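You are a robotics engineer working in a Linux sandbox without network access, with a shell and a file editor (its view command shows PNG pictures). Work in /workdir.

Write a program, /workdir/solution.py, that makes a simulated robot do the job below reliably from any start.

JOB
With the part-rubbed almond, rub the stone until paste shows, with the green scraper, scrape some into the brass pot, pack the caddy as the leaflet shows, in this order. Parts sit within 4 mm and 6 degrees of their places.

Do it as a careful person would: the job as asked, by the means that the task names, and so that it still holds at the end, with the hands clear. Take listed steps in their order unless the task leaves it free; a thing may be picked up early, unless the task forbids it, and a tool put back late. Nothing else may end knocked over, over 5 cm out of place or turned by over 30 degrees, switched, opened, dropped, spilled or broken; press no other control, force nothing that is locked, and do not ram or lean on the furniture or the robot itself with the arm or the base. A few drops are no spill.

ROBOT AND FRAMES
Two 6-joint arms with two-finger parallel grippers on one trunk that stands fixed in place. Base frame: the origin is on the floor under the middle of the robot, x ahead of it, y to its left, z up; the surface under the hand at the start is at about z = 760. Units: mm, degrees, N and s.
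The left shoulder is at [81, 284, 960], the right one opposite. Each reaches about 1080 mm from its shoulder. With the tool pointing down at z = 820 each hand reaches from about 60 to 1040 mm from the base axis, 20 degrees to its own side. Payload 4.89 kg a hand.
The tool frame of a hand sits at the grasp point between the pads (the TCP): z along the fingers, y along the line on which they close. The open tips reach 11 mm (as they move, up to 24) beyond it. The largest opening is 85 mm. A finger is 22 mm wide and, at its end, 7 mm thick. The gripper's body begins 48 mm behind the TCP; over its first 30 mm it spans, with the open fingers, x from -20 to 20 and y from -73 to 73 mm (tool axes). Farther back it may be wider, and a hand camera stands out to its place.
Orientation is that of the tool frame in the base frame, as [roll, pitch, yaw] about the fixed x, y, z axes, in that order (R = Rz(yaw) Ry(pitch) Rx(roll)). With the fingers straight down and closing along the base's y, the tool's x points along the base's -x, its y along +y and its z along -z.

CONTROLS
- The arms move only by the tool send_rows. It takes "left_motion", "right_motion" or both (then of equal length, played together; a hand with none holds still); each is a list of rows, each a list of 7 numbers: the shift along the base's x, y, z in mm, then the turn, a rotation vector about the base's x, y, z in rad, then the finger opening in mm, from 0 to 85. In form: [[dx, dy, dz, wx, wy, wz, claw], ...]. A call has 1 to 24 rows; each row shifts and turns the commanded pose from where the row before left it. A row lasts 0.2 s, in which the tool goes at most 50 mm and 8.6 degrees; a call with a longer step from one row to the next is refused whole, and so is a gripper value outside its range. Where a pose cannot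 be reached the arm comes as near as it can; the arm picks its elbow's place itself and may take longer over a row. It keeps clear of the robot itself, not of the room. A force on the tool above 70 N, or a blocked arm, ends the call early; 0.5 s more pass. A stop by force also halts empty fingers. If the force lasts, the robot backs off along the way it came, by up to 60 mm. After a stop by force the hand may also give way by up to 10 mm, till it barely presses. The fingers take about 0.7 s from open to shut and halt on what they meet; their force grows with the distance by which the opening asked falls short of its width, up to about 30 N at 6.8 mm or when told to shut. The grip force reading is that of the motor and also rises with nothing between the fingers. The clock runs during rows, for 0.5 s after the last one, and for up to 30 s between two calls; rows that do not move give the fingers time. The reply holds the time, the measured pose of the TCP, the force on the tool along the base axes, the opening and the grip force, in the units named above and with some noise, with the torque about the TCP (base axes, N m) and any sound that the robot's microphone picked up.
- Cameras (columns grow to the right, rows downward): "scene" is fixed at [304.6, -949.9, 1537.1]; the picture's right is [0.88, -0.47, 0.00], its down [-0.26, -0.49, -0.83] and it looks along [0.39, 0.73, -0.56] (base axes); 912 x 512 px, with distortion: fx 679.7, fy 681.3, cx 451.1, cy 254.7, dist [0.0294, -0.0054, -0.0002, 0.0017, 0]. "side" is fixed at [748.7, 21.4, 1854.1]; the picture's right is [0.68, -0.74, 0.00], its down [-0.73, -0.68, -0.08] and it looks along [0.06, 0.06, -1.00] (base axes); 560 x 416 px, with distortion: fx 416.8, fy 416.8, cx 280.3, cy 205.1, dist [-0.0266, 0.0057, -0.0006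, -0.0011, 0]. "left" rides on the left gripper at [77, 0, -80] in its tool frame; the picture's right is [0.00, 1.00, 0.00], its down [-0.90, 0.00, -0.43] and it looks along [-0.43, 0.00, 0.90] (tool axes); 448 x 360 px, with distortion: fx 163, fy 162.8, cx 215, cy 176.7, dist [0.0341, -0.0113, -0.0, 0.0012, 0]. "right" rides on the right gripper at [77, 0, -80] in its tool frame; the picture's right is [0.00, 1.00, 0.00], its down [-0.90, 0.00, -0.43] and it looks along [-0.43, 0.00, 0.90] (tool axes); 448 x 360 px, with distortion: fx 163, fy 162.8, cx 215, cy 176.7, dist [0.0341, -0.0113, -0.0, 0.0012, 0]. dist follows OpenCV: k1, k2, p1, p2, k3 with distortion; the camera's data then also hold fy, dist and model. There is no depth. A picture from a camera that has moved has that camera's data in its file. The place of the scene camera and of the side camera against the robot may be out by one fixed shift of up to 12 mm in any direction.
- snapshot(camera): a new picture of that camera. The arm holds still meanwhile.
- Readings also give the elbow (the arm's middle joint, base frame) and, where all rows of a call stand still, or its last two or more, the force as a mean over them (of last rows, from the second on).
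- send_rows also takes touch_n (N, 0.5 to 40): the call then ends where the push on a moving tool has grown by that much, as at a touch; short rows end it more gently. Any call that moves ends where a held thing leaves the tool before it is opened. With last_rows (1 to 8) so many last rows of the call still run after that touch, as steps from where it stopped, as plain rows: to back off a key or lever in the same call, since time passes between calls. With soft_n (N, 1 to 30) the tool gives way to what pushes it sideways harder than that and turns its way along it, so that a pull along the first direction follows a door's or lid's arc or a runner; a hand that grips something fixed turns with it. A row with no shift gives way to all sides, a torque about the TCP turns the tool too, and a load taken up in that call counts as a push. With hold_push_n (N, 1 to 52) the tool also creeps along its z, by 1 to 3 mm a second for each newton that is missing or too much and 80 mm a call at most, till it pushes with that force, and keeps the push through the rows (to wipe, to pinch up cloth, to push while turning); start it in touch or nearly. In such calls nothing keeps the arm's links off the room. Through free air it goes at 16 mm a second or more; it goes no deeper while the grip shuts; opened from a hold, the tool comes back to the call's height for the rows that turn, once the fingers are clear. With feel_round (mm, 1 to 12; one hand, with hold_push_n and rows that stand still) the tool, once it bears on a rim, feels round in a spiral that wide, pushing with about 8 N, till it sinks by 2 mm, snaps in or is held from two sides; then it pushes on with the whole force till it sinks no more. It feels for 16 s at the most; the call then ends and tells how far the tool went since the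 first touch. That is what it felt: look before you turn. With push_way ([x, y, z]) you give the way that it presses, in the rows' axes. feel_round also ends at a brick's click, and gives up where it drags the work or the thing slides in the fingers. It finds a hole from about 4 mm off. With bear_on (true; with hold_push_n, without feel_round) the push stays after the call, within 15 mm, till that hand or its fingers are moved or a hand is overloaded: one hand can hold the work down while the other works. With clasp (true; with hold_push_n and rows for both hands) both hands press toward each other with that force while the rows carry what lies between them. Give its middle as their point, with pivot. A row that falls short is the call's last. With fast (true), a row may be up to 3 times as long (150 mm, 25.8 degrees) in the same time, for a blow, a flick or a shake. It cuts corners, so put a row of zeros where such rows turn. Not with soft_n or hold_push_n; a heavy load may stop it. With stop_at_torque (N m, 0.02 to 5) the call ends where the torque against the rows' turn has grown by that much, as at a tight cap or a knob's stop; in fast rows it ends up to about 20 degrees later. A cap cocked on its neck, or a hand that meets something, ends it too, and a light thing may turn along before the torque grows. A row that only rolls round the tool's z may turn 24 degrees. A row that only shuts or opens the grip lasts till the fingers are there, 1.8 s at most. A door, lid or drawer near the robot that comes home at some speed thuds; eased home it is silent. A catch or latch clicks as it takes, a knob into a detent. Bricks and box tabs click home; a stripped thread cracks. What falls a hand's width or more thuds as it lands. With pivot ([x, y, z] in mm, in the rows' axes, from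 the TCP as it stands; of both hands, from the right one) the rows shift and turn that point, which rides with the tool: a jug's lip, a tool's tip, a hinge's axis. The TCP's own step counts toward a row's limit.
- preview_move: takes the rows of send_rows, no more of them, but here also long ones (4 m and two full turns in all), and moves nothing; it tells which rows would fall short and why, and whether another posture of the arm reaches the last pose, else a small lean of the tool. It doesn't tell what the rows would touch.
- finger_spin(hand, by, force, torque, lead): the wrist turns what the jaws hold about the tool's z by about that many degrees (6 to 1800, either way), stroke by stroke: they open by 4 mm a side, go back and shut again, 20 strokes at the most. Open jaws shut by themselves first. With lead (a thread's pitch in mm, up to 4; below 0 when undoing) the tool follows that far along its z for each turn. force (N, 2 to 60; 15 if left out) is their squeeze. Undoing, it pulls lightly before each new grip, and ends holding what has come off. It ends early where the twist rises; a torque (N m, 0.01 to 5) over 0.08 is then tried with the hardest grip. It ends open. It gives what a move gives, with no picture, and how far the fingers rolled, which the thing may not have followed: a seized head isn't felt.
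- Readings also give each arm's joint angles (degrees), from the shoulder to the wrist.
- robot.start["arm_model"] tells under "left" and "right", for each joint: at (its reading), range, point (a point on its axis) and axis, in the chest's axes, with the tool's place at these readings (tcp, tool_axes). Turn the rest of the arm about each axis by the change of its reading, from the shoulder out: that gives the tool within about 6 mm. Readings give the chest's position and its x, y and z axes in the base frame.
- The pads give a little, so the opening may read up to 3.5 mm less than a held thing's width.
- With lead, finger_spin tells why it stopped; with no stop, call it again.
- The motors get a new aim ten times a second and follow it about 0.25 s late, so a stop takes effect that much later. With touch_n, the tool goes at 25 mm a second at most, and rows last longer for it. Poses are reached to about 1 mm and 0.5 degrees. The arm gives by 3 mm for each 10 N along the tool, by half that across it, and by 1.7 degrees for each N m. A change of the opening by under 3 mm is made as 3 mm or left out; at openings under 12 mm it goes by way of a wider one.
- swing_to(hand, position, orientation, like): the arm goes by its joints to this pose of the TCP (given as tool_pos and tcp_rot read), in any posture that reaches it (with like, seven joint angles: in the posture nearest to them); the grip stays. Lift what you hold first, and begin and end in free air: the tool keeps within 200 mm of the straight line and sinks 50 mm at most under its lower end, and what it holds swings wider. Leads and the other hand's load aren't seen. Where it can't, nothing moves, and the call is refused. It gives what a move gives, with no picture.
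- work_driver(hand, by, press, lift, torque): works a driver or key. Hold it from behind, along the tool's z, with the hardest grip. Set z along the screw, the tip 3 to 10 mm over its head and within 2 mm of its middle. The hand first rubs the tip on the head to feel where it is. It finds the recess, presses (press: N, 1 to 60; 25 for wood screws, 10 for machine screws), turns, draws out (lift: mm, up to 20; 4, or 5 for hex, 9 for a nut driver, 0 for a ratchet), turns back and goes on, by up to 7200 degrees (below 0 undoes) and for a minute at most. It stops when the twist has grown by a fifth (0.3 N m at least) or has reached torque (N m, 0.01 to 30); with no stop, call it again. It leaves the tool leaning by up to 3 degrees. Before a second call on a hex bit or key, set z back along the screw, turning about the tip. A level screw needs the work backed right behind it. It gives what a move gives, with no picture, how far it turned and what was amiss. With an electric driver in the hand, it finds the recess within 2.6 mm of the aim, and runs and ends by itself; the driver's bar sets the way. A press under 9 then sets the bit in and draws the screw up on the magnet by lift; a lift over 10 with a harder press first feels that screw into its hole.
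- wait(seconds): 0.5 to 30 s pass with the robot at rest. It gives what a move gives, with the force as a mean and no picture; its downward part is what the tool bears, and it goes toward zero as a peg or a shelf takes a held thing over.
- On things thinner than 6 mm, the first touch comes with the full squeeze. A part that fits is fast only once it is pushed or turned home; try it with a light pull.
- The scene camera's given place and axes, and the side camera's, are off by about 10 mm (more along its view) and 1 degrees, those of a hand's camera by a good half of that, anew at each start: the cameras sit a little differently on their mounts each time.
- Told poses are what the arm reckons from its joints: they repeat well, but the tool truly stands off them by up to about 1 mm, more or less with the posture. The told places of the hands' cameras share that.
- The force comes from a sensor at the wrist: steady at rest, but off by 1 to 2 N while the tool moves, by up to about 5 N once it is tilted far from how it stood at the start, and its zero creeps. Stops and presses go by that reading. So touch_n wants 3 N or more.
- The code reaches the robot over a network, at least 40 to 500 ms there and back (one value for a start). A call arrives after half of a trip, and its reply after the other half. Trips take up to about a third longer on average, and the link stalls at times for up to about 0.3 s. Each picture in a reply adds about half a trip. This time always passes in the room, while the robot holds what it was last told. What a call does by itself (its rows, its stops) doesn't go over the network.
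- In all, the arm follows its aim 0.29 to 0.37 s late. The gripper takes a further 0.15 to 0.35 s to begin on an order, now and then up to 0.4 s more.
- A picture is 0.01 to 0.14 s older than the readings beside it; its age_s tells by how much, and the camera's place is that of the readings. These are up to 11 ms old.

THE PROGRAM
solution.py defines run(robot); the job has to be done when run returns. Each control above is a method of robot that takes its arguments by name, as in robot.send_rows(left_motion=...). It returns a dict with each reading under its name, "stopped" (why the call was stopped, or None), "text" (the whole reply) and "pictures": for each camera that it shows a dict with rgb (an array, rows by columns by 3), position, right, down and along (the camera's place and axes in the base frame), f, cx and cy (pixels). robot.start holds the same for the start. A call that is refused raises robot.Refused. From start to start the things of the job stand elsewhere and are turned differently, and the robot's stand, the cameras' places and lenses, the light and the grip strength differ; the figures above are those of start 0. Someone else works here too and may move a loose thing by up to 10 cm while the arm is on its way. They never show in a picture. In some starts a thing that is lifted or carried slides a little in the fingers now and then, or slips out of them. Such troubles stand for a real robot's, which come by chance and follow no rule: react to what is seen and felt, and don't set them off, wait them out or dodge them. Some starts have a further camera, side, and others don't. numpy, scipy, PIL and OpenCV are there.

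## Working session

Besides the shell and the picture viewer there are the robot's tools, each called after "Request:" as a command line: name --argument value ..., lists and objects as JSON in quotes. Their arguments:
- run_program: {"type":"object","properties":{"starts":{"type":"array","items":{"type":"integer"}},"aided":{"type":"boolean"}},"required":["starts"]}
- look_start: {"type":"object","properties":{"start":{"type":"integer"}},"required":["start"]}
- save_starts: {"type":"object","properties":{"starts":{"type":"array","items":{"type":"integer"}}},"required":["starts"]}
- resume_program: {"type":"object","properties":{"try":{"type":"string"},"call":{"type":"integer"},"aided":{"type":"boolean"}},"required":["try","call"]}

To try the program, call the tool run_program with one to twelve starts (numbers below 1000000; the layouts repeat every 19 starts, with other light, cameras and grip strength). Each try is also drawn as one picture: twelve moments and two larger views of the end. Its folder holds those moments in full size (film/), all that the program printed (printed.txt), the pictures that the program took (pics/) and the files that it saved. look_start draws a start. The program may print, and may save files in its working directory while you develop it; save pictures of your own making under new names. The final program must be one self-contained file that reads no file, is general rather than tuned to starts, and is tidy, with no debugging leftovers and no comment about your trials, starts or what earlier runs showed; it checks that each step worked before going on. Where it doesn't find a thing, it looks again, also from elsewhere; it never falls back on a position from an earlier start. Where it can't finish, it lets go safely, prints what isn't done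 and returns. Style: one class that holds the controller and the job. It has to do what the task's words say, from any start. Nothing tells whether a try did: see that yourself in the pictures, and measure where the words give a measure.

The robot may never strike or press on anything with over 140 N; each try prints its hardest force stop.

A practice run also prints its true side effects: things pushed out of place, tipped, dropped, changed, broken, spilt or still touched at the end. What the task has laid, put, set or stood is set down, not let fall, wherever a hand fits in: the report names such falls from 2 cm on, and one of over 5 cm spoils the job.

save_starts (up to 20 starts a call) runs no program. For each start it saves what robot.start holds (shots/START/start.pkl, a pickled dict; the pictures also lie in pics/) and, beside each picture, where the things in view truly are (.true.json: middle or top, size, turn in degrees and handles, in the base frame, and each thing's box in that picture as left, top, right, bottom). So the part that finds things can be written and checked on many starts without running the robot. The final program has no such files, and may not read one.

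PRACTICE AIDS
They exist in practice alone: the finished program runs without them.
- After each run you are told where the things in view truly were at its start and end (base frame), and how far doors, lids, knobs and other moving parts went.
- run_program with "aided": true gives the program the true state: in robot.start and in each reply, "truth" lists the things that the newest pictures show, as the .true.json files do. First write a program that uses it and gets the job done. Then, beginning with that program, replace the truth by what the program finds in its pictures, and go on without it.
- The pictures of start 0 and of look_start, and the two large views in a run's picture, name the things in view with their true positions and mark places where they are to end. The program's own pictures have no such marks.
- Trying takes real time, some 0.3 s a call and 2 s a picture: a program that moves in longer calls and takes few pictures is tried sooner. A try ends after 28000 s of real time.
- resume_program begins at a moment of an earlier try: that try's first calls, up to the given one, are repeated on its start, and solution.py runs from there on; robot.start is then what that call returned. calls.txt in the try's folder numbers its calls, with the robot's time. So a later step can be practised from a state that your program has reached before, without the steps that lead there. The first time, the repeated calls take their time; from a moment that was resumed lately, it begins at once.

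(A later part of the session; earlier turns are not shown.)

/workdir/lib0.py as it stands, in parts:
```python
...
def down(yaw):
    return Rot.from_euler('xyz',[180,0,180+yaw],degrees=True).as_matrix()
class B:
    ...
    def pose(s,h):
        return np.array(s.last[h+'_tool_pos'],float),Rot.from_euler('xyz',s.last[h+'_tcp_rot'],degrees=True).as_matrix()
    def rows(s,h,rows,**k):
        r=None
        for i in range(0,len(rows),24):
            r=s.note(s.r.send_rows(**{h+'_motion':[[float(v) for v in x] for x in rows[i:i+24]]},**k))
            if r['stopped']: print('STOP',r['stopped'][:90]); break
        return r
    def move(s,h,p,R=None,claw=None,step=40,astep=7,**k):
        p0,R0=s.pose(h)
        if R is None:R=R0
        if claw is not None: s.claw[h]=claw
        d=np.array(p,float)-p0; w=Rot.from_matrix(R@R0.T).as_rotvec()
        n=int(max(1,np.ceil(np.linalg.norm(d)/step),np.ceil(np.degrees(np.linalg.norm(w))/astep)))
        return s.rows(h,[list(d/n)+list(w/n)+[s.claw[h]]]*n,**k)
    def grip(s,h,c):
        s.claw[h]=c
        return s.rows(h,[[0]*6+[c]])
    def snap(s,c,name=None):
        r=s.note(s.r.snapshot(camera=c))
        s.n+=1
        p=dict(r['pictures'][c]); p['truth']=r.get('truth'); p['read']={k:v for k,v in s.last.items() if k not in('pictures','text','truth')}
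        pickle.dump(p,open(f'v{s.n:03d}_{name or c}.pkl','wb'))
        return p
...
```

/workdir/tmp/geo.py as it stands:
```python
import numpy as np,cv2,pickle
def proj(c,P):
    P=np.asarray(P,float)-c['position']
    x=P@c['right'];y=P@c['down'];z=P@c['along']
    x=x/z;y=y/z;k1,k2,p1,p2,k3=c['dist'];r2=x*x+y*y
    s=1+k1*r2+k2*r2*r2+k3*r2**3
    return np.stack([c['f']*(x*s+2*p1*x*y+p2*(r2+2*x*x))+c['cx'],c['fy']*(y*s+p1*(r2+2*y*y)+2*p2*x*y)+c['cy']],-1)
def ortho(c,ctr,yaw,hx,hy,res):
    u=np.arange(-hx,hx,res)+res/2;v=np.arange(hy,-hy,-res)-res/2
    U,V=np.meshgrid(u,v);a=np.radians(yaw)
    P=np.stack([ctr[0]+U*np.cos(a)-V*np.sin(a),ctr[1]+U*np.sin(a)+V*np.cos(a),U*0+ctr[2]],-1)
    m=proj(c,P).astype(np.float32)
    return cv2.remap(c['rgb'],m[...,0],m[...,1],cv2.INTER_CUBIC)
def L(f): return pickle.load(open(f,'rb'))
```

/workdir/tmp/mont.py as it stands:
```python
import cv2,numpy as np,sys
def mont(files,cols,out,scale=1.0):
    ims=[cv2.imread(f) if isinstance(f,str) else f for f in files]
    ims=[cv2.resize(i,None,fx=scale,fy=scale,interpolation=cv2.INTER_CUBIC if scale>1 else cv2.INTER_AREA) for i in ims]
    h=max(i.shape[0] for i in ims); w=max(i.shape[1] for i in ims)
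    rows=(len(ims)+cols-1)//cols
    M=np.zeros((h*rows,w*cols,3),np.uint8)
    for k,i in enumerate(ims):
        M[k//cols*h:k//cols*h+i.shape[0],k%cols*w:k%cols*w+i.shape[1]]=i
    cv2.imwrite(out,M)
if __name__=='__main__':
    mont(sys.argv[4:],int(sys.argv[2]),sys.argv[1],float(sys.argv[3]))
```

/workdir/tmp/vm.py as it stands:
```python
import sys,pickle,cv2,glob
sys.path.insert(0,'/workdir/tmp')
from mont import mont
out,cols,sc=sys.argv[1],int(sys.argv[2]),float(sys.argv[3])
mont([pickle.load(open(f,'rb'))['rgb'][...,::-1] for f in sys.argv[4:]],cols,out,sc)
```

Request:
run_program --starts '[17]' --aided true

```text
start 17: the program ran to its end; ended at 70 s after 32 calls; force stops 0; side effects: none; picture: runs/016_start17/film.png
truly, at the start (base frame, mm): part-rubbed almond middle [789.0, -202.0, 779.0], turned 149.0 degrees; rubbing stone middle [791.0, -188.0, 769.0], turned -89.0 degrees; green scraper middle [529.0, -42.0, 767.0], turned 14.0 degrees; brass pot middle [690.0, -403.0, 773.0], turned -92.0 degrees; teak caddy middle [582.0, -246.0, 769.0], turned -97.0 degrees; face-pack spatula middle [504.0, -569.0, 764.0], turned -110.0 degrees; sandalwood stick middle [592.0, 52.0, 768.0], turned 8.0 degrees; turmeric root middle [601.0, 101.0, 767.0], turned -5.0 degrees; nutmeg middle [579.0, 169.0, 769.0], turned -4.0 degrees; pot lid middle [584.0, -474.0, 773.0], turned -89.0 degrees; almond middle [713.0, 121.0, 764.0], turned 26.0 degrees; small steel bowl middle [720.0, -497.0, 775.0], turned -94.0 degrees; almond middle [737.0, 36.0, 768.0], turned 101.0 degrees; almond middle [699.0, -26.0, 764.0], turned -54.0 degrees; wide steel bowl middle [753.0, 32.0, 776.0], turned -94.0 degrees; almond middle [757.0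, 47.0, 768.0], turned 76.0 degrees
truly, at the end (base frame, mm): part-rubbed almond middle [792.0, -198.0, 766.0], turned 134.0 degrees; rubbing stone middle [826.0, -130.0, 769.0], turned -86.0 degrees; green scraper middle [529.0, -42.0, 767.0], turned 14.0 degrees; brass pot middle [690.0, -403.0, 773.0], turned -92.0 degrees; teak caddy middle [582.0, -246.0, 769.0], turned -97.0 degrees; face-pack spatula middle [504.0, -569.0, 764.0], turned -110.0 degrees; sandalwood stick middle [592.0, 52.0, 768.0], turned 8.0 degrees; turmeric root middle [601.0, 101.0, 767.0], turned -5.0 degrees; nutmeg middle [579.0, 169.0, 769.0], turned -4.0 degrees; pot lid middle [584.0, -474.0, 773.0], turned -89.0 degrees; fluted steel plate middle [815.0, -144.0, 771.0], turned -85.0 degrees; almond middle [699.0, -26.0, 764.0], turned -54.0 degrees; almond middle [752.0, 18.0, 768.0], turned -74.0 degrees; almond middle [773.0, 30.0, 768.0], turned -89.0 degrees; wide steel bowl middle [753.0, 32.0, 776.0], turned -94.0 degrees; almond middle [737.0, 36.0, 768.0], turned 101.0 degrees
 t0 [763.0, 775.0]
closed z804.0 F0.4/0.2 g9.8 0.0 rel[  0.   0. -25.] y149.0 t0
STOP stopped in row 5 (right hand): the force on the tool changed by as much as was asked; the 
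touch z801.9 F1.4/0.2 g10.1 1.1 rel[ -1.   0. -23.] y148.0 t0
rub z799.2 F4.8/1.8 g11.3 4.9 rel[ -3.   3. -20.] y136.0 t0
['part-rubbed almond', 'rubbing stone', 'green scraper', 'brass pot', 'teak caddy', 'face-pack spatula', 'sandalwood stick', 'turmeric root', 'nutmeg', 'pot lid', 'almond', 'small steel bowl', 'wide steel bowl', 'fluted steel plate']
== nest 9 8
    part-rubbed  [786.0, -201.0, 779.0] y136.0 t0 [775.0, 783.0] | rubbing ston [804.0, -164.0, 769.0] y-88.0 t0 [763.0, 775.0]
closed z803.7 F0.9/0.2 g9.8 0.0 rel[ -0.  -0. -25.] y136.0 t0
STOP stopped in row 6 (right hand): the force on the tool changed by as much as was asked; the 
touch z802.0 F0.4/0.5 g10.1 1.3 rel[ -0.   0. -23.] y136.0 t0
rub z799.3 F9.4/4.2 g8.2 4.9 rel[ -0.  -0. -18.] y137.0 t78
['part-rubbed almond', 'rubbing stone', 'green scraper', 'brass pot', 'teak caddy', 'face-pack spatula', 'sandalwood stick', 'turmeric root', 'nutmeg', 'pot lid', 'almond', 'small steel bowl', 'wide steel bowl', 'fluted steel plate']
== nest 10.5 5
    part-rubbed  [789.0, -197.0, 779.0] y143.0 t0 [775.0, 783.0] | rubbing ston [796.0, -174.0, 769.0] y-88.0 t0 [763.0, 775.0]
closed z804.0 F0.2/0.4 g10.1 0.1 rel[ -0.  -1. -25.] y143.0 t0
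STOP stopped in row 6 (right hand): the force on the tool changed by as much as was asked; the 
touch z801.6 F0.6/0.2 g10.5 0.9 rel[  0.  -1. -23.] y143.0 t0
rub z799.2 F5.4/4.3 g10.5 0.6 rel[ -3.   0. -19.] y147.0 t29
['part-rubbed almond', 'rubbing stone', 'green scraper', 'brass pot', 'teak caddy', 'face-pack spatula', 'sandalwood stick', 'turmeric root', 'nutmeg', 'pot lid', 'almond', 'small steel bowl', 'wide steel bowl', 'fluted steel plate']
== nest 8 8
    part-rubbed  [788.0, -195.0, 779.0] y149.0 t0 [775.0, 783.0] | rubbing ston [794.0, -179.0, 769.0] y-88.0 t0 [763.0, 775.0]
closed z803.9 F0.2/0.1 g8.2 0.0 rel[  1.  -0. -25.] y148.0 t0
STOP stopped in row 4 (right hand): the force on the tool changed by as much as was asked; the 
touch z803.6 F1.0/0.2 g8.6 0.4 rel[  0.  -0. -25.] y149.0 t0
rub z795.2 F4.7/2.4 g8.6 0.0 rel[ -4.  -7. -29.] y133.0 t163
['part-rubbed almond', 'rubbing stone', 'green scraper', 'brass pot', 'teak caddy', 'face-pack spatula', 'sandalwood stick', 'turmeric root', 'nutmeg', 'pot lid', 'almond', 'small steel bowl', 'wide steel bowl', 'fluted steel plate']
```

```bash
cd /workdir; cat > exp4.py <<'E'
A='part-rubbed almond'; S='rubbing stone'
def zf(b,h):
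    r=b.last; f=r[h+'_wrist_force']
    t=b.truth[A]
    return f"z{r[h+'_tool_pos'][2]:.1f} F{f[2]:.1f}/{np.hypot(f[0],f[1]):.1f} g{r[h+'_finger_gap']} {r[h+'_gripper_force']} rel{np.round(np.array(t['centre'])-r[h+'_tool_pos'])} y{t['yaw']} t{t['tilt']}"
def run(robot):
    b=B(robot); h='right'; T=b.truth
    st=np.array(T[S]['centre'])
    a=np.array(T[A]['centre']); yaw=(T[A]['yaw']+90)%180-90; R=down(yaw)
    b.move(h,[a[0],a[1],812],R,20)
    b.snap(h,'before')
    for F in [4,4,6,6,8,8,10,10]:
        a=np.array(T[A]['centre']); yaw=(T[A]['yaw']+90)%180-90; R=down(yaw)
        print('== F',F); b.t(A,S)
        if T[A]['tilt']>10: break
        b.move(h,[a[0],a[1],802],R,20)
        b.move(h,[a[0],a[1],795],R,touch_n=3,step=1); print('touch',zf(b,h))
        b.grip(h,0); print('closed',zf(b,h))
        c=st[:2]+[2,-6]; v=b.pose(h)[0][:2]-c; a0=np.arctan2(v[1],v[0]); rad=np.linalg.norm(v)
        for k in range(3):
            ang=a0+np.arange(17)*2*np.pi/8
            P=np.c_[np.cos(ang),np.sin(ang)]*16; P[0]=P[-1]=v
            b.rows(h,[list(d)+[0,0,0,0,0] for d in np.diff(P,axis=0)],hold_push_n=F); print('rub',zf(b,h))
        b.grip(h,20)
    p=b.pose(h)[0]
    b.move(h,[p[0],p[1],812]); b.snap(h,'after')
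    b.move(h,[p[0]+25,p[1]-15,815]); b.snap(h,'after'); print(list(T))
E
cat lib0.py exp4.py > solution.py
```

```text
(no output)
```

Request:
run_program --starts '[17]' --aided true

```text
start 17: the program ran to its end; ended at 165 s after 62 calls; force stops 0; side effects: none; picture: runs/017_start17/film.png
truly, at the start (base frame, mm): part-rubbed almond middle [789.0, -202.0, 779.0], turned 149.0 degrees; rubbing stone middle [791.0, -188.0, 769.0], turned -89.0 degrees; green scraper middle [529.0, -42.0, 767.0], turned 14.0 degrees; brass pot middle [690.0, -403.0, 773.0], turned -92.0 degrees; teak caddy middle [582.0, -246.0, 769.0], turned -97.0 degrees; face-pack spatula middle [504.0, -569.0, 764.0], turned -110.0 degrees; sandalwood stick middle [592.0, 52.0, 768.0], turned 8.0 degrees; turmeric root middle [601.0, 101.0, 767.0], turned -5.0 degrees; nutmeg middle [579.0, 169.0, 769.0], turned -4.0 degrees; pot lid middle [584.0, -474.0, 773.0], turned -89.0 degrees; almond middle [713.0, 121.0, 764.0], turned 26.0 degrees; small steel bowl middle [720.0, -497.0, 775.0], turned -94.0 degrees; almond middle [737.0, 36.0, 768.0], turned 101.0 degrees; almond middle [699.0, -26.0, 764.0], turned -54.0 degrees; wide steel bowl middle [753.0, 32.0, 776.0], turned -94.0 degrees; almond middle [757.0, 47.0, 768.0], turned 76.0 degrees
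truly, at the end (base frame, mm): part-rubbed almond middle [787.0, -202.0, 779.0], turned 136.0 degrees; rubbing stone middle [793.0, -188.0, 769.0], turned -87.0 degrees; green scraper middle [529.0, -42.0, 767.0], turned 14.0 degrees; brass pot middle [690.0, -403.0, 773.0], turned -92.0 degrees; teak caddy middle [582.0, -246.0, 769.0], turned -97.0 degrees; face-pack spatula middle [504.0, -569.0, 764.0], turned -110.0 degrees; sandalwood stick middle [592.0, 52.0, 768.0], turned 8.0 degrees; turmeric root middle [601.0, 101.0, 767.0], turned -5.0 degrees; nutmeg middle [579.0, 169.0, 769.0], turned -4.0 degrees; pot lid middle [584.0, -474.0, 773.0], turned -89.0 degrees; fluted steel plate middle [793.0, -181.0, 771.0], turned -87.0 degrees; almond middle [699.0, -26.0, 764.0], turned -54.0 degrees; almond middle [752.0, 18.0, 768.0], turned -74.0 degrees; almond middle [773.0, 30.0, 768.0], turned -89.0 degrees; wide steel bowl middle [753.0, 32.0, 776.0], turned -94.0 degrees; almond middle [737.0, 36.0, 768.0], turned 101.0 degrees
11.3 33.5 rel[  0.  -0. -20.] y144.0 t0
rub z799.3 F5.6/1.7 g11.3 34.0 rel[ -0.   0. -20.] y144.0 t0
== F 8
    part-rubbed  [788.0, -202.0, 779.0] y143.0 t0 [775.0, 783.0] | rubbing ston [792.0, -188.0, 769.0] y-88.0 t0 [763.0, 775.0]
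STOP stopped in row 4 (right hand): the force on the tool changed by as much as was asked; the 
touch z799.2 F0.5/0.4 g19.5 0.1 rel[ -0.   0. -20.] y143.0 t0
closed z799.3 F0.6/0.4 g11.7 34.1 rel[ -0.   0. -20.] y143.0 t1
rub z799.1 F9.0/3.0 g11.7 34.4 rel[  0.  -0. -20.] y143.0 t1
rub z799.1 F9.1/3.2 g11.7 33.5 rel[ -0.  -0. -20.] y143.0 t2
rub z799.2 F8.7/2.8 g11.7 34.2 rel[ -0.  -0. -20.] y143.0 t2
== F 8
    part-rubbed  [788.0, -202.0, 779.0] y142.0 t0 [775.0, 782.0] | rubbing ston [792.0, -188.0, 769.0] y-88.0 t0 [763.0, 775.0]
STOP stopped in row 4 (right hand): the force on the tool changed by as much as was asked; the 
touch z799.1 F0.8/0.4 g19.9 0.1 rel[ -0.   0. -20.] y142.0 t0
closed z799.2 F0.0/0.3 g11.7 33.6 rel[ -0.   0. -20.] y143.0 t1
rub z799.1 F8.0/2.6 g11.7 33.5 rel[ -1.  -0. -20.] y143.0 t1
rub z799.1 F7.9/2.3 g11.7 33.5 rel[ -1.  -0. -20.] y143.0 t1
rub z799.2 F9.1/2.4 g11.7 33.5 rel[ -0.   0. -20.] y143.0 t1
== F 10
    part-rubbed  [788.0, -202.0, 779.0] y142.0 t0 [775.0, 783.0] | rubbing ston [793.0, -188.0, 769.0] y-88.0 t0 [763.0, 775.0]
STOP stopped in row 4 (right hand): the force on the tool changed by as much as was asked; the 
touch z799.1 F0.1/0.2 g19.9 0.0 rel[  1.   0. -20.] y142.0 t0
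closed z799.4 F0.1/0.3 g11.3 33.6 rel[ -0.  -1. -20.] y141.0 t2
rub z799.4 F9.8/3.8 g11.3 33.7 rel[ -0.  -0. -20.] y140.0 t0
rub z799.4 F10.8/3.2 g11.3 34.1 rel[  0.  -1. -20.] y140.0 t0
rub z799.4 F9.5/2.9 g11.3 33.1 rel[  0.  -0. -20.] y140.0 t0
== F 10
    part-rubbed  [788.0, -202.0, 779.0] y139.0 t0 [775.0, 783.0] | rubbing ston [793.0, -188.0, 769.0] y-87.0 t0 [763.0, 775.0]
STOP stopped in row 3 (right hand): the force on the tool changed by as much as was asked; the 
touch z799.0 F0.6/0.3 g19.5 0.3 rel[  0.   0. -20.] y139.0 t0
closed z799.5 F0.6/0.2 g11.3 34.0 rel[ -0.  -0. -20.] y136.0 t1
rub z799.3 F12.1/3.9 g11.3 34.3 rel[ -1.  -0. -20.] y136.0 t1
rub z799.3 F10.1/2.7 g11.3 33.8 rel[ -0.  -0. -20.] y136.0 t1
rub z799.3 F9.5/3.5 g11.3 33.8 rel[ -0.  -0. -20.] y136.0 t1
['part-rubbed almond', 'rubbing stone', 'green scraper', 'brass pot', 'teak caddy', 'face-pack spatula', 'sandalwood stick', 'turmeric root', 'nutmeg', 'pot lid', 'almond', 'small steel bowl', 'wide steel bowl', 'fluted steel plate']
```

```bash
cd /workdir; grep -v STOP runs/017*/printed.txt | cut -c1-130; python3 tmp/vm.py tmp/a.png 3 1.3 runs/017*/v*.pkl
```

```text
== F 4
    part-rubbed  [789.0, -202.0, 779.0] y149.0 t0 [775.0, 783.0] | rubbing ston [791.0, -188.0, 769.0] y-89.0 t0 [763.0, 775.0]
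touch z799.3 F0.5/0.4 g19.5 0.0 rel[ -0.   0. -20.] y149.0 t0
closed z799.4 F0.8/0.3 g11.7 33.9 rel[ -1.  -1. -20.] y149.0 t1
rub z799.4 F3.3/1.6 g11.7 33.5 rel[ -1.  -1. -20.] y149.0 t1
rub z799.4 F3.8/0.7 g11.7 33.8 rel[ -0.  -0. -20.] y149.0 t1
rub z799.4 F3.0/1.6 g11.7 33.7 rel[ -1.  -1. -20.] y149.0 t1
== F 4
    part-rubbed  [789.0, -203.0, 779.0] y149.0 t0 [775.0, 782.0] | rubbing ston [791.0, -187.0, 769.0] y-89.0 t0 [762.0, 775.0]
touch z799.3 F0.3/0.3 g19.9 0.7 rel[ -1.  -1. -20.] y149.0 t0
closed z799.5 F0.2/0.2 g11.7 34.0 rel[ -1.   0. -20.] y150.0 t2
rub z799.3 F4.7/1.4 g11.7 33.6 rel[ -1.   0. -20.] y149.0 t2
rub z799.3 F3.0/1.4 g11.7 33.4 rel[ -1.   0. -20.] y149.0 t2
rub z799.3 F3.8/1.5 g11.7 33.6 rel[ -1.   0. -20.] y149.0 t2
== F 6
    part-rubbed  [789.0, -202.0, 779.0] y149.0 t0 [775.0, 782.0] | rubbing ston [791.0, -188.0, 769.0] y-88.0 t0 [762.0, 775.0]
touch z799.1 F0.4/0.4 g19.9 0.0 rel[  0.   0. -20.] y149.0 t0
closed z799.5 F0.8/0.1 g11.7 34.0 rel[ -1.   0. -20.] y148.0 t3
rub z799.3 F6.6/2.5 g11.3 33.8 rel[ -1.  -0. -20.] y147.0 t3
rub z799.3 F7.4/2.2 g11.3 34.0 rel[ -1.  -0. -20.] y147.0 t3
rub z799.3 F7.6/3.0 g11.3 33.8 rel[ -0.  -0. -20.] y146.0 t2
== F 6
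    part-rubbed  [788.0, -202.0, 779.0] y146.0 t0 [775.0, 782.0] | rubbing ston [792.0, -188.0, 769.0] y-88.0 t0 [763.0, 775.0]
touch z799.2 F0.4/0.6 g19.5 0.4 rel[ -0.   0. -20.] y146.0 t0
closed z799.3 F0.2/0.8 g11.3 34.0 rel[ -0.   0. -20.] y144.0 t0
rub z799.3 F4.4/2.2 g11.3 33.8 rel[ -0.   0. -20.] y144.0 t0
rub z799.3 F5.2/1.6 g11.3 33.5 rel[  0.  -0. -20.] y144.0 t0
rub z799.3 F5.6/1.7 g11.3 34.0 rel[ -0.   0. -20.] y144.0 t0
== F 8
    part-rubbed  [788.0, -202.0, 779.0] y143.0 t0 [775.0, 783.0] | rubbing ston [792.0, -188.0, 769.0] y-88.0 t0 [763.0, 775.0]
touch z799.2 F0.5/0.4 g19.5 0.1 rel[ -0.   0. -20.] y143.0 t0
closed z799.3 F0.6/0.4 g11.7 34.1 rel[ -0.   0. -20.] y143.0 t1
rub z799.1 F9.0/3.0 g11.7 34.4 rel[  0.  -0. -20.] y143.0 t1
rub z799.1 F9.1/3.2 g11.7 33.5 rel[ -0.  -0. -20.] y143.0 t2
rub z799.2 F8.7/2.8 g11.7 34.2 rel[ -0.  -0. -20.] y143.0 t2
== F 8
    part-rubbed  [788.0, -202.0, 779.0] y142.0 t0 [775.0, 782.0] | rubbing ston [792.0, -188.0, 769.0] y-88.0 t0 [763.0, 775.0]
touch z799.1 F0.8/0.4 g19.9 0.1 rel[ -0.   0. -20.] y142.0 t0
closed z799.2 F0.0/0.3 g11.7 33.6 rel[ -0.   0. -20.] y143.0 t1
rub z799.1 F8.0/2.6 g11.7 33.5 rel[ -1.  -0. -20.] y143.0 t1
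rub z799.1 F7.9/2.3 g11.7 33.5 rel[ -1.  -0. -20.] y143.0 t1
rub z799.2 F9.1/2.4 g11.7 33.5 rel[ -0.   0. -20.] y143.0 t1
== F 10
    part-rubbed  [788.0, -202.0, 779.0] y142.0 t0 [775.0, 783.0] | rubbing ston [793.0, -188.0, 769.0] y-88.0 t0 [763.0, 775.0]
touch z799.1 F0.1/0.2 g19.9 0.0 rel[  1.   0. -20.] y142.0 t0
closed z799.4 F0.1/0.3 g11.3 33.6 rel[ -0.  -1. -20.] y141.0 t2
rub z799.4 F9.8/3.8 g11.3 33.7 rel[ -0.  -0. -20.] y140.0 t0
rub z799.4 F10.8/3.2 g11.3 34.1 rel[  0.  -1. -20.] y140.0 t0
rub z799.4 F9.5/2.9 g11.3 33.1 rel[  0.  -0. -20.] y140.0 t0
== F 10
    part-rubbed  [788.0, -202.0, 779.0] y139.0 t0 [775.0, 783.0] | rubbing ston [793.0, -188.0, 769.0] y-87.0 t0 [763.0, 775.0]
touch z799.0 F0.6/0.3 g19.5 0.3 rel[  0.   0. -20.] y139.0 t0
closed z799.5 F0.6/0.2 g11.3 34.0 rel[ -0.  -0. -20.] y136.0 t1
rub z799.3 F12.1/3.9 g11.3 34.3 rel[ -1.  -0. -20.] y136.0 t1
rub z799.3 F10.1/2.7 g11.3 33.8 rel[ -0.  -0. -20.] y136.0 t1
rub z799.3 F9.5/3.5 g11.3 33.8 rel[ -0.  -0. -20.] y136.0 t1
['part-rubbed almond', 'rubbing stone', 'green scraper', 'brass pot', 'teak caddy', 'face-pack spatula', 'sandalwood stick', 'turm
```

View /workdir/tmp/a.png

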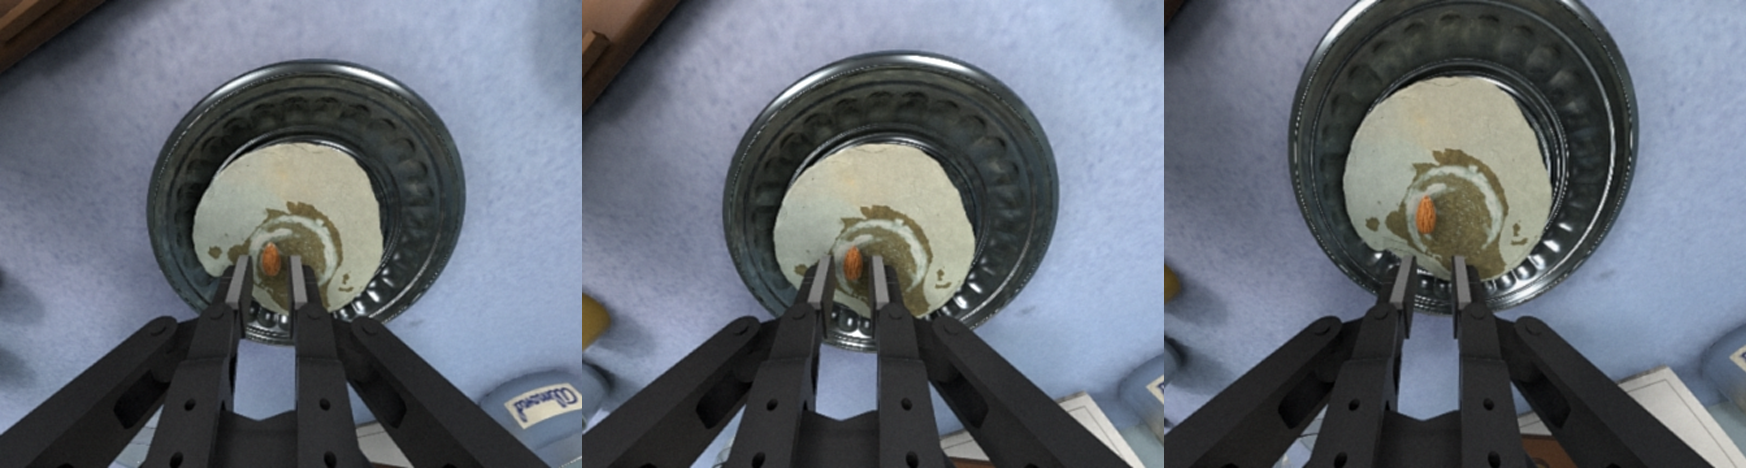

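```bash
cd /workdir; python3 - <<'E'
import sys; sys.path.insert(0,'tmp')
from geo import *; from mont import mont
ims=[]
for f in ['v001_scraper','v002_scraper2']:
    c=L(f'runs/003_start0/{f}.pkl'); print(c['position'],c['along'])
    ims.append(ortho(c,[708,241,762],0,90,45,0.2)[...,::-1])
for f in ['v012_spat']:
    c=L(f'runs/003_start0/{f}.pkl'); print(c['position'],c['along'])
    ims.append(ortho(c,[695,-299,762],83,90,45,0.2)[...,::-1])
c=L(f'runs/003_start0/v003_turm.pkl');print(c['position'],c['along'])
ims.append(ortho(c,[690,360,767],90,90,45,0.2)[...,::-1])
mont(ims,2,'tmp/a.png')
E
python3 tmp/vm.py tmp/b.png 2 1.6 runs/003_start0/v004_caddy.pkl runs/003_start0/v005_caddy2.pkl runs/003_start0/v006_caddy3.pkl runs/003_start0/v013_caddy4.pkl
```

```text
[671.7 240.7 946.2] [ 4.293e-01 -4.000e-04 -9.031e-01]
[748.6 165.4 897.8] [-0.0025  0.4308 -0.9025]
[ 659.1 -298.9  904.8] [ 4.307e-01 -8.000e-04 -9.025e-01]
[673.  369.4 896.2] [ 0.4311 -0.0043 -0.9022]
```

View /workdir/tmp/a.png

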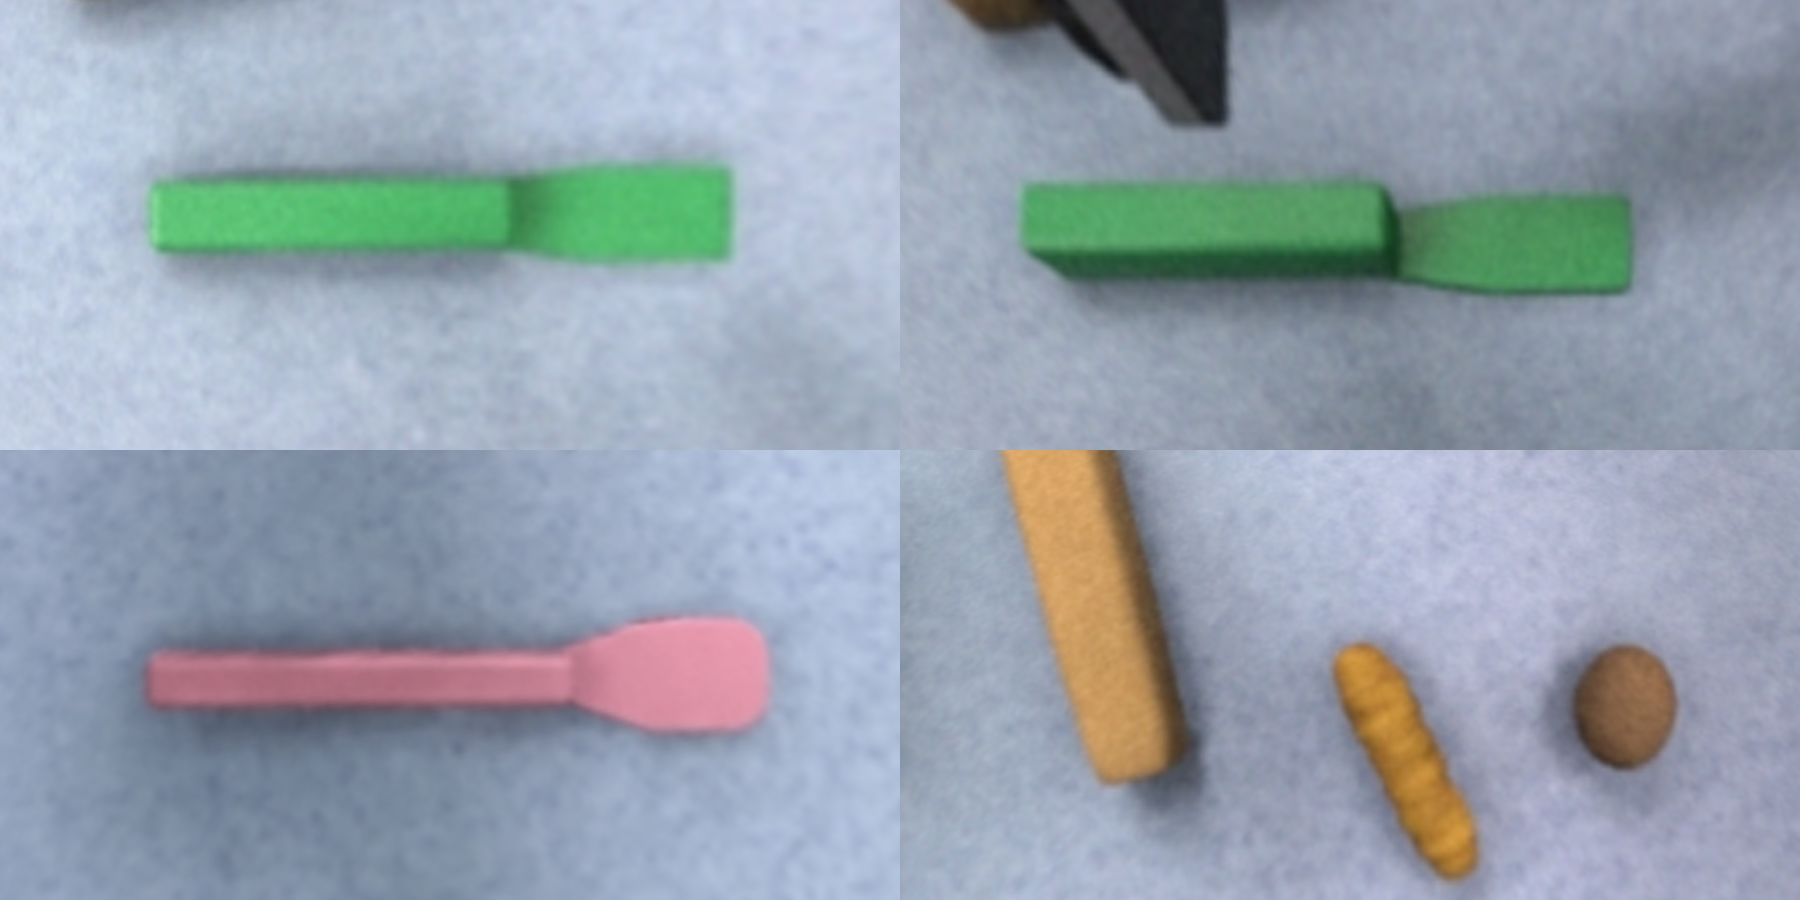

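View /workdir/tmp/b.png

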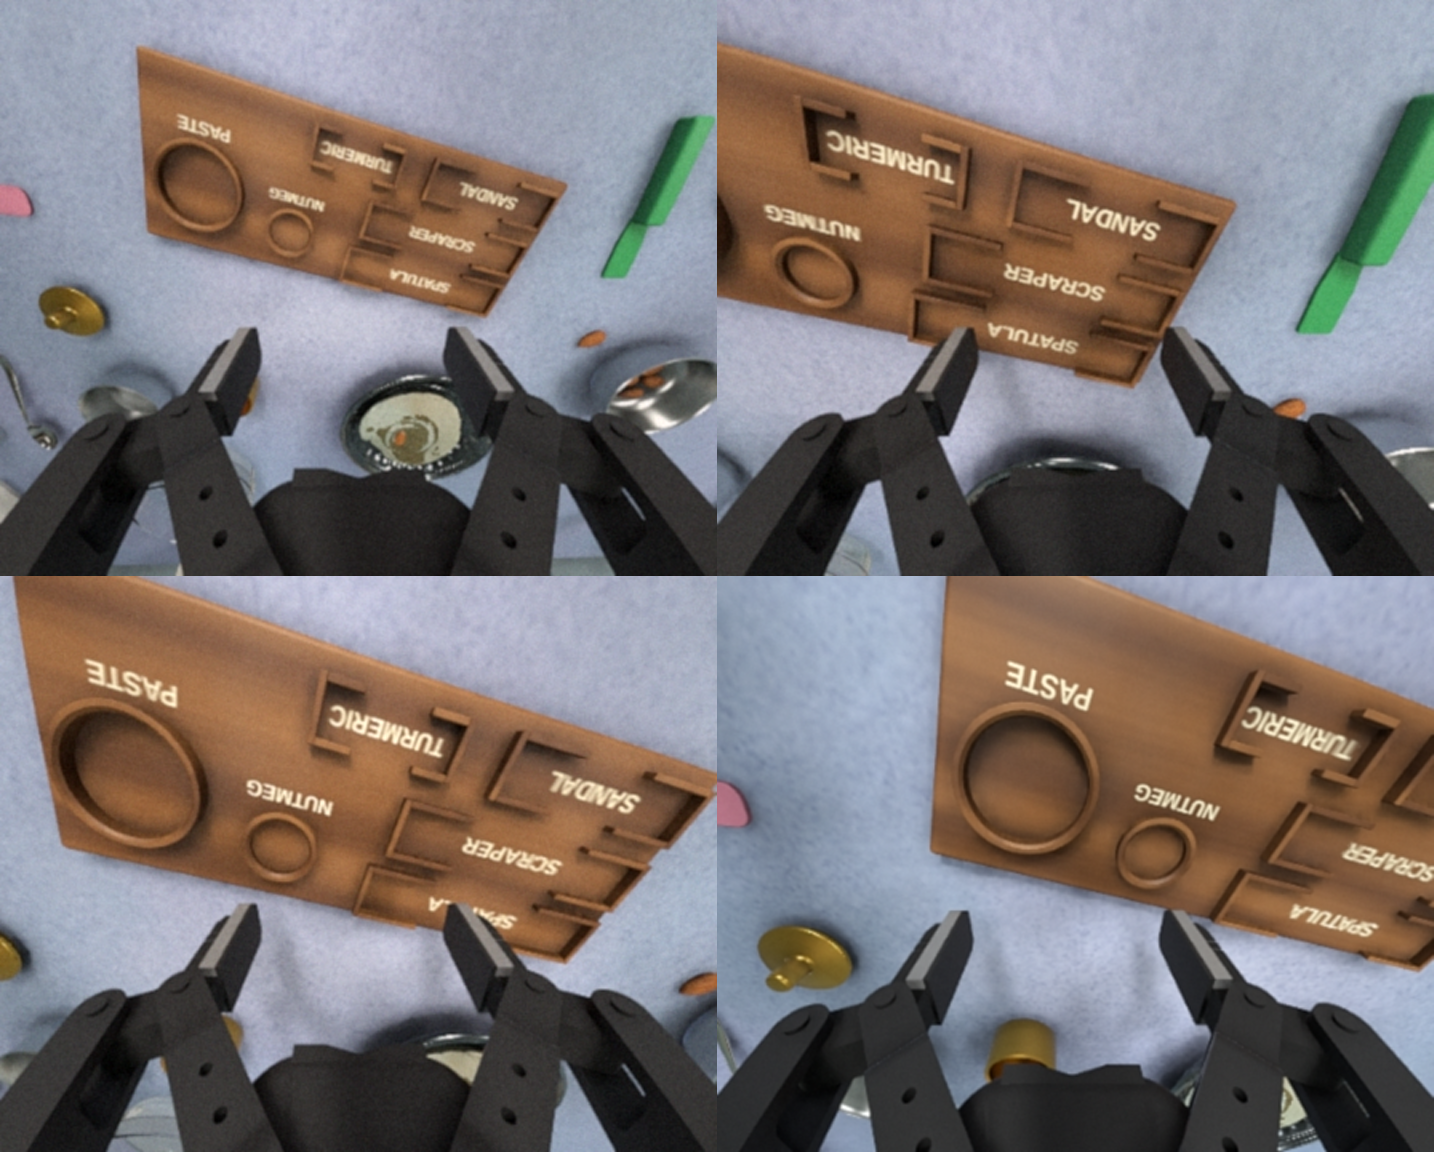

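```bash
cd /workdir; cat > exp5.py <<'E'
A='part-rubbed almond'; S='rubbing stone'; G='green scraper'; PO='brass pot'
def zf(b,h,n=A):
    r=b.last; f=r[h+'_wrist_force']
    t=b.truth[n]
    return f"{r[h+'_tool_pos']} F{f} g{r[h+'_finger_gap']} {r[h+'_gripper_force']} rel{np.round(np.array(t['centre'])-r[h+'_tool_pos'])} y{t['yaw']} t{t['tilt']}"
def path(b,h,pts,step=22,**k):
    p=b.pose(h)[0][:2]; rows=[]
    for q in pts:
        d=np.array(q[:2])-p; n=max(1,int(np.ceil(np.linalg.norm(d)/step)))
        rows+=[list(d/n)+[0,0,0,0,b.claw[h]]]*n; p=np.array(q[:2])
    return b.rows(h,rows,**k)
def run(robot):
    b=B(robot); h='right'; T=b.truth
    st=np.array(T[S]['centre'])
    a=np.array(T[A]['centre']); yaw=(T[A]['yaw']+90)%180-90; R=down(yaw)
    b.move(h,[a[0],a[1],812],R,20)
    b.move(h,[a[0],a[1],802],R,20)
    b.move(h,[a[0],a[1],795],R,touch_n=3,step=1); print('touch',zf(b,h))
    b.grip(h,0); print('closed',zf(b,h))
    pts=[]
    for i,v in enumerate(range(-40,41,10)):
        w=np.sqrt(44**2-v*v); s=1 if i%2 else -1
        pts+=[st[:2]+[s*w,v],st[:2]+[-s*w,v]]
    path(b,h,pts,hold_push_n=5); print('raster',zf(b,h)); b.t(S)
    pts=[]
    for i in range(10): pts+=[st[:2]+[40,-5],st[:2]+[-40,-5]]
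    path(b,h,pts,step=40,hold_push_n=5); print('strokes',zf(b,h)); b.t(S)
    path(b,h,[st[:2]+[0,-38]],hold_push_n=3)
    b.grip(h,20)
    p=b.pose(h)[0]
    b.move(h,[p[0],p[1],815])
    b.move(h,[st[0]+25,st[1]-15,815]); b.snap(h,'after'); print(list(T))
    g=np.array(T[G]['centre']); gy=T[G]['yaw']; u=np.array([np.cos(np.radians(gy)),np.sin(np.radians(gy)),0])
    gp=g-5*u; R=down(gy)
    b.move(h,[st[0],st[1],870]); b.move(h,[gp[0],gp[1],870],R,30)
    b.move(h,[gp[0],gp[1],800],R); b.move(h,[gp[0],gp[1],786],R); b.grip(h,0); print('scr',zf(b,h,G))
    tip=R.T@(np.array([*(g+60*u)[:2],760.5])-b.pose(h)[0]); print(tip)
    b.move(h,[gp[0],gp[1],880],R); print('lift',zf(b,h,G))
    def at(P,hd,pit,**k):
        Rr=down(hd)@Rot.from_euler('y',pit,degrees=True).as_matrix()
        return b.move(h,np.array(P,float)-Rr@tip,Rr,**k)
    at([st[0]-35,st[1],810],0,35); print('tilt',zf(b,h,G))
    b.move('left',[st[0]+10,st[1]+190,900],down(-90)@Rot.from_euler('y',-25,degrees=True).as_matrix(),85)
    for dy in (0,-10,12):
        at([st[0]-35,st[1]+dy,782],0,35)
        at([st[0]-35,st[1]+dy,770],0,35,touch_n=3,step=1); print('touch',zf(b,h,G))
        p=b.pose(h)[0]
        b.move(h,p+[70,0,-0.7],step=10); print('push',zf(b,h,G)); b.t(S)
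        b.snap('left','scr')
        b.move(h,p+[70,0,15])
    print(list(T))
    po=np.array(T[PO]['centre'])
    at([st[0]+35,st[1],830],0,20); b.snap('left','blade'); b.snap(h,'blade')
    at([po[0]+5,po[1],820],0,55); print('over',zf(b,h,G))
    at([po[0]+5,po[1],775],0,55); print('in',zf(b,h,G))
    at([po[0]+5,po[1],755],0,55,touch_n=3,step=1); print('bottom',zf(b,h,G)); b.t(PO)
    p=b.pose(h)[0]
    b.move(h,p+[8,0,0],step=2); b.move(h,p+[0,0,1],step=2); print('floor',zf(b,h,G)); b.t(PO)
    b.move(h,p+[-24,0,22],step=2); print('rim',zf(b,h,G)); b.t(PO)
    b.move(h,p+[-24,0,60],step=10); b.snap(h,'pot'); b.snap('scene'); b.snap('side'); print(list(T))
    b.move(h,[po[0]+30,po[1]+45,850],down(0)); b.snap(h,'pot')
    b.move(h,[st[0]+25,st[1]-15,850],down(0)); b.snap(h,'stone')
E
cat lib0.py exp5.py > solution.py
```

```text
(no output)
```

Request:
run_program --starts '[17]' --aided true

```text
start 17: the program ran to its end; ended at 107 s after 53 calls; force stops 0; side effects: scraper is still touched; picture: runs/018_start17/film.png
truly, at the start (base frame, mm): part-rubbed almond middle [789.0, -202.0, 779.0], turned 149.0 degrees; rubbing stone middle [791.0, -188.0, 769.0], turned -89.0 degrees; green scraper middle [529.0, -42.0, 767.0], turned 14.0 degrees; brass pot middle [690.0, -403.0, 773.0], turned -92.0 degrees; teak caddy middle [582.0, -246.0, 769.0], turned -97.0 degrees; face-pack spatula middle [504.0, -569.0, 764.0], turned -110.0 degrees; sandalwood stick middle [592.0, 52.0, 768.0], turned 8.0 degrees; turmeric root middle [601.0, 101.0, 767.0], turned -5.0 degrees; nutmeg middle [579.0, 169.0, 769.0], turned -4.0 degrees; pot lid middle [584.0, -474.0, 773.0], turned -89.0 degrees; almond middle [713.0, 121.0,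 764.0], turned 26.0 degrees; small steel bowl middle [720.0, -497.0, 775.0], turned -94.0 degrees; almond middle [737.0, 36.0, 768.0], turned 101.0 degrees; almond middle [699.0, -26.0, 764.0], turned -54.0 degrees; wide steel bowl middle [753.0, 32.0, 776.0], turned -94.0 degrees; almond middle [757.0, 47.0, 768.0], turned 76.0 degrees
truly, at the end (base frame, mm): part-rubbed almond middle [798.0, -225.0, 779.0], turned 149.0 degrees; rubbing stone middle [799.0, -187.0, 769.0], turned -88.0 degrees; green scraper middle [821.0, -203.0, 831.0], turned 0.0 degrees; brass pot middle [690.0, -403.0, 773.0], turned -92.0 degrees; teak caddy middle [582.0, -246.0, 769.0], turned -97.0 degrees; face-pack spatula middle [504.0, -569.0, 764.0], turned -110.0 degrees; sandalwood stick middle [592.0, 52.0, 768.0], turned 8.0 degrees; turmeric root middle [601.0, 101.0, 767.0], turned -5.0 degrees; nutmeg middle [579.0, 169.0, 769.0], turned -4.0 degrees; pot lid middle [584.0, -474.0, 773.0], turned -89.0 degrees; fluted steel plate middle [792.0, -181.0, 771.0], turned -89.0 degrees; almond middle [773.0, 30.0, 768.0], turned -89.0 degrees; wide steel bowl middle [753.0, 32.0, 776.0], turned -94.0 degrees; almond middle [752.0, 18.0, 768.0], turned -74.0 degrees; almond middle [757.0, 47.0, 768.0], turned 76.0 degrees; almond middle [737.0, 36.0, 768.0], turned 101.0 degrees
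truly, parts that move: left table drawer slides from 0 (shut) to 300 (open) mm: 0 at the start, 0 to 0 on the way, 0 at the end
, 0.4] g14.0 34.0 rel[  5.   1. -20.] y14.0 t0
[-64.70528224  -0.14254499  26.        ]
lift [524.0, -43.1, 880.0] F[-0.5, 0.3, -0.6] g14.0 34.1 rel[  5.   1. -19.] y14.0 t1
tilt [717.6, -188.1, 868.2] F[-0.1, -0.2, -1.0] g14.0 34.0 rel[ -7.  -1. -19.] y0.0 t34
STOP stopped in row 10 (right hand): the force on the tool changed by as much as was asked; the
touch [717.9, -188.0, 833.7] F[-1.0, 0.0, 1.2] g14.0 34.1 rel[ -7.   0. -19.] y0.0 t35
push [788.0, -188.0, 833.6] F[-2.5, 0.2, 2.9] g14.0 33.6 rel[ -7.  -1. -19.] y0.0 t35
    rubbing ston [796.0, -187.0, 769.0] y-89.0 t0 [762.0, 775.0]
STOP stopped in row 9 (right hand): the force on the tool changed by as much as was asked; the 
touch [718.4, -197.7, 833.8] F[-0.6, 0.0, 0.7] g14.0 33.6 rel[ -7.  -0. -19.] y0.0 t35
push [788.5, -197.8, 833.7] F[-3.1, -0.3, 3.6] g14.0 34.2 rel[ -8.  -0. -19.] y0.0 t35
    rubbing ston [799.0, -187.0, 769.0] y-88.0 t0 [762.0, 775.0]
STOP stopped in row 10 (right hand): the force on the tool changed by as much as was asked; the
touch [717.7, -175.5, 833.4] F[-0.5, -0.3, 0.1] g14.0 33.5 rel[ -7.  -0. -18.] y0.0 t35
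push [787.2, -175.7, 833.3] F[-1.5, 0.4, 2.6] g14.0 33.8 rel[ -7.  -0. -18.] y0.0 t34
    rubbing ston [799.0, -187.0, 769.0] y-88.0 t0 [762.0, 775.0]
['part-rubbed almond', 'rubbing stone', 'green scraper', 'brass pot', 'teak caddy', 'face-pack spatula', 'sandalwood stick', 'turmeric root', 'nutmeg', 'pot lid', 'almond', 'small steel bowl', 'wide steel bowl', 'fluted steel plate', 'left table drawer']
over [679.5, -403.2, 888.6] F[-0.5, -0.6, -1.0] g14.0 33.6 rel[-14.  -1. -15.] y0.0 t55
in [678.5, -401.9, 842.9] F[-1.0, -0.4, -0.5] g14.0 33.5 rel[-14.  -0. -15.] y0.0 t55
STOP stopped in row 13 (right hand): the force on the tool changed by as much as was asked; the
bottom [679.0, -402.6, 831.9] F[-0.7, -0.4, 0.1] g14.0 33.6 rel[-13.  -0. -15.] y-1.0 t55
    brass pot [690.0, -403.0, 773.0] y-92.0 t0 [760.0, 786.0]
floor [679.6, -402.7, 833.1] F[-0.8, -0.2, -1.1] g14.0 33.4 rel[-14.  -0. -15.] y-1.0 t55
    brass pot [690.0, -403.0, 773.0] y-92.0 t0 [760.0, 786.0]
rim [655.2, -402.4, 853.1] F[-0.3, -0.2, -0.9] g14.0 33.9 rel[-13.  -1. -15.] y-1.0 t55
    brass pot [690.0, -403.0, 773.0] y-92.0 t0 [760.0, 786.0]
['part-rubbed almond', 'rubbing stone', 'green scraper', 'brass pot', 'teak caddy', 'face-pack spatula', 'sandalwood stick', 'turmeric root', 'nutmeg', 'pot lid', 'almond', 'small steel bowl', 'wide steel bowl', 'fluted steel plate', 'left table drawer']
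```

```bash
cd /workdir; cut -c1-150 runs/018*/printed.txt | head -12; ls runs/018*/; python3 tmp/vm.py tmp/a.png 3 1.3 $(ls runs/018*/v*.pkl | grep -v -e scene -e side)
```

```text
STOP stopped in row 7 (right hand): the force on the tool changed by as much as was asked; the 
touch [789.3, -202.1, 799.2] F[0.0, -0.5, 0.6] g19.9 0.2 rel[ -0.   0. -20.] y149.0 t0
closed [789.4, -202.2, 799.3] F[-0.3, -0.2, 0.5] g11.7 33.6 rel[ -0.   0. -20.] y149.0 t1
raster [808.4, -147.8, 799.2] F[-1.5, -0.2, 4.3] g11.7 33.6 rel[ -0.  -0. -20.] y149.0 t2
    rubbing ston [791.0, -187.0, 769.0] y-89.0 t0 [762.0, 775.0]
strokes [751.4, -193.4, 799.4] F[1.3, -0.8, 3.3] g11.7 34.0 rel[ -1.   0. -20.] y148.0 t2
    rubbing ston [791.0, -187.0, 769.0] y-89.0 t0 [762.0, 775.0]
['part-rubbed almond', 'rubbing stone', 'green scraper', 'brass pot', 'teak caddy', 'face-pack spatula', 'sandalwood stick', 'turmeric root', 'nutmeg'
scr [524.4, -43.0, 786.5] F[0.3, -0.1, 0.4] g14.0 34.0 rel[  5.   1. -20.] y14.0 t0
[-64.70528224  -0.14254499  26.        ]
lift [524.0, -43.1, 880.0] F[-0.5, 0.3, -0.6] g14.0 34.1 rel[  5.   1. -19.] y14.0 t1
tilt [717.6, -188.1, 868.2] F[-0.1, -0.2, -1.0] g14.0 34.0 rel[ -7.  -1. -19.] y0.0 t34
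calls.txt
film
film.png
pics
printed.txt
solution.py
v001_after.pkl
v002_scr.pkl
v003_scr.pkl
v004_scr.pkl
v005_blade.pkl
v006_blade.pkl
v007_pot.pkl
v008_scene.pkl
v009_side.pkl
v010_pot.pkl
v011_stone.pkl
```

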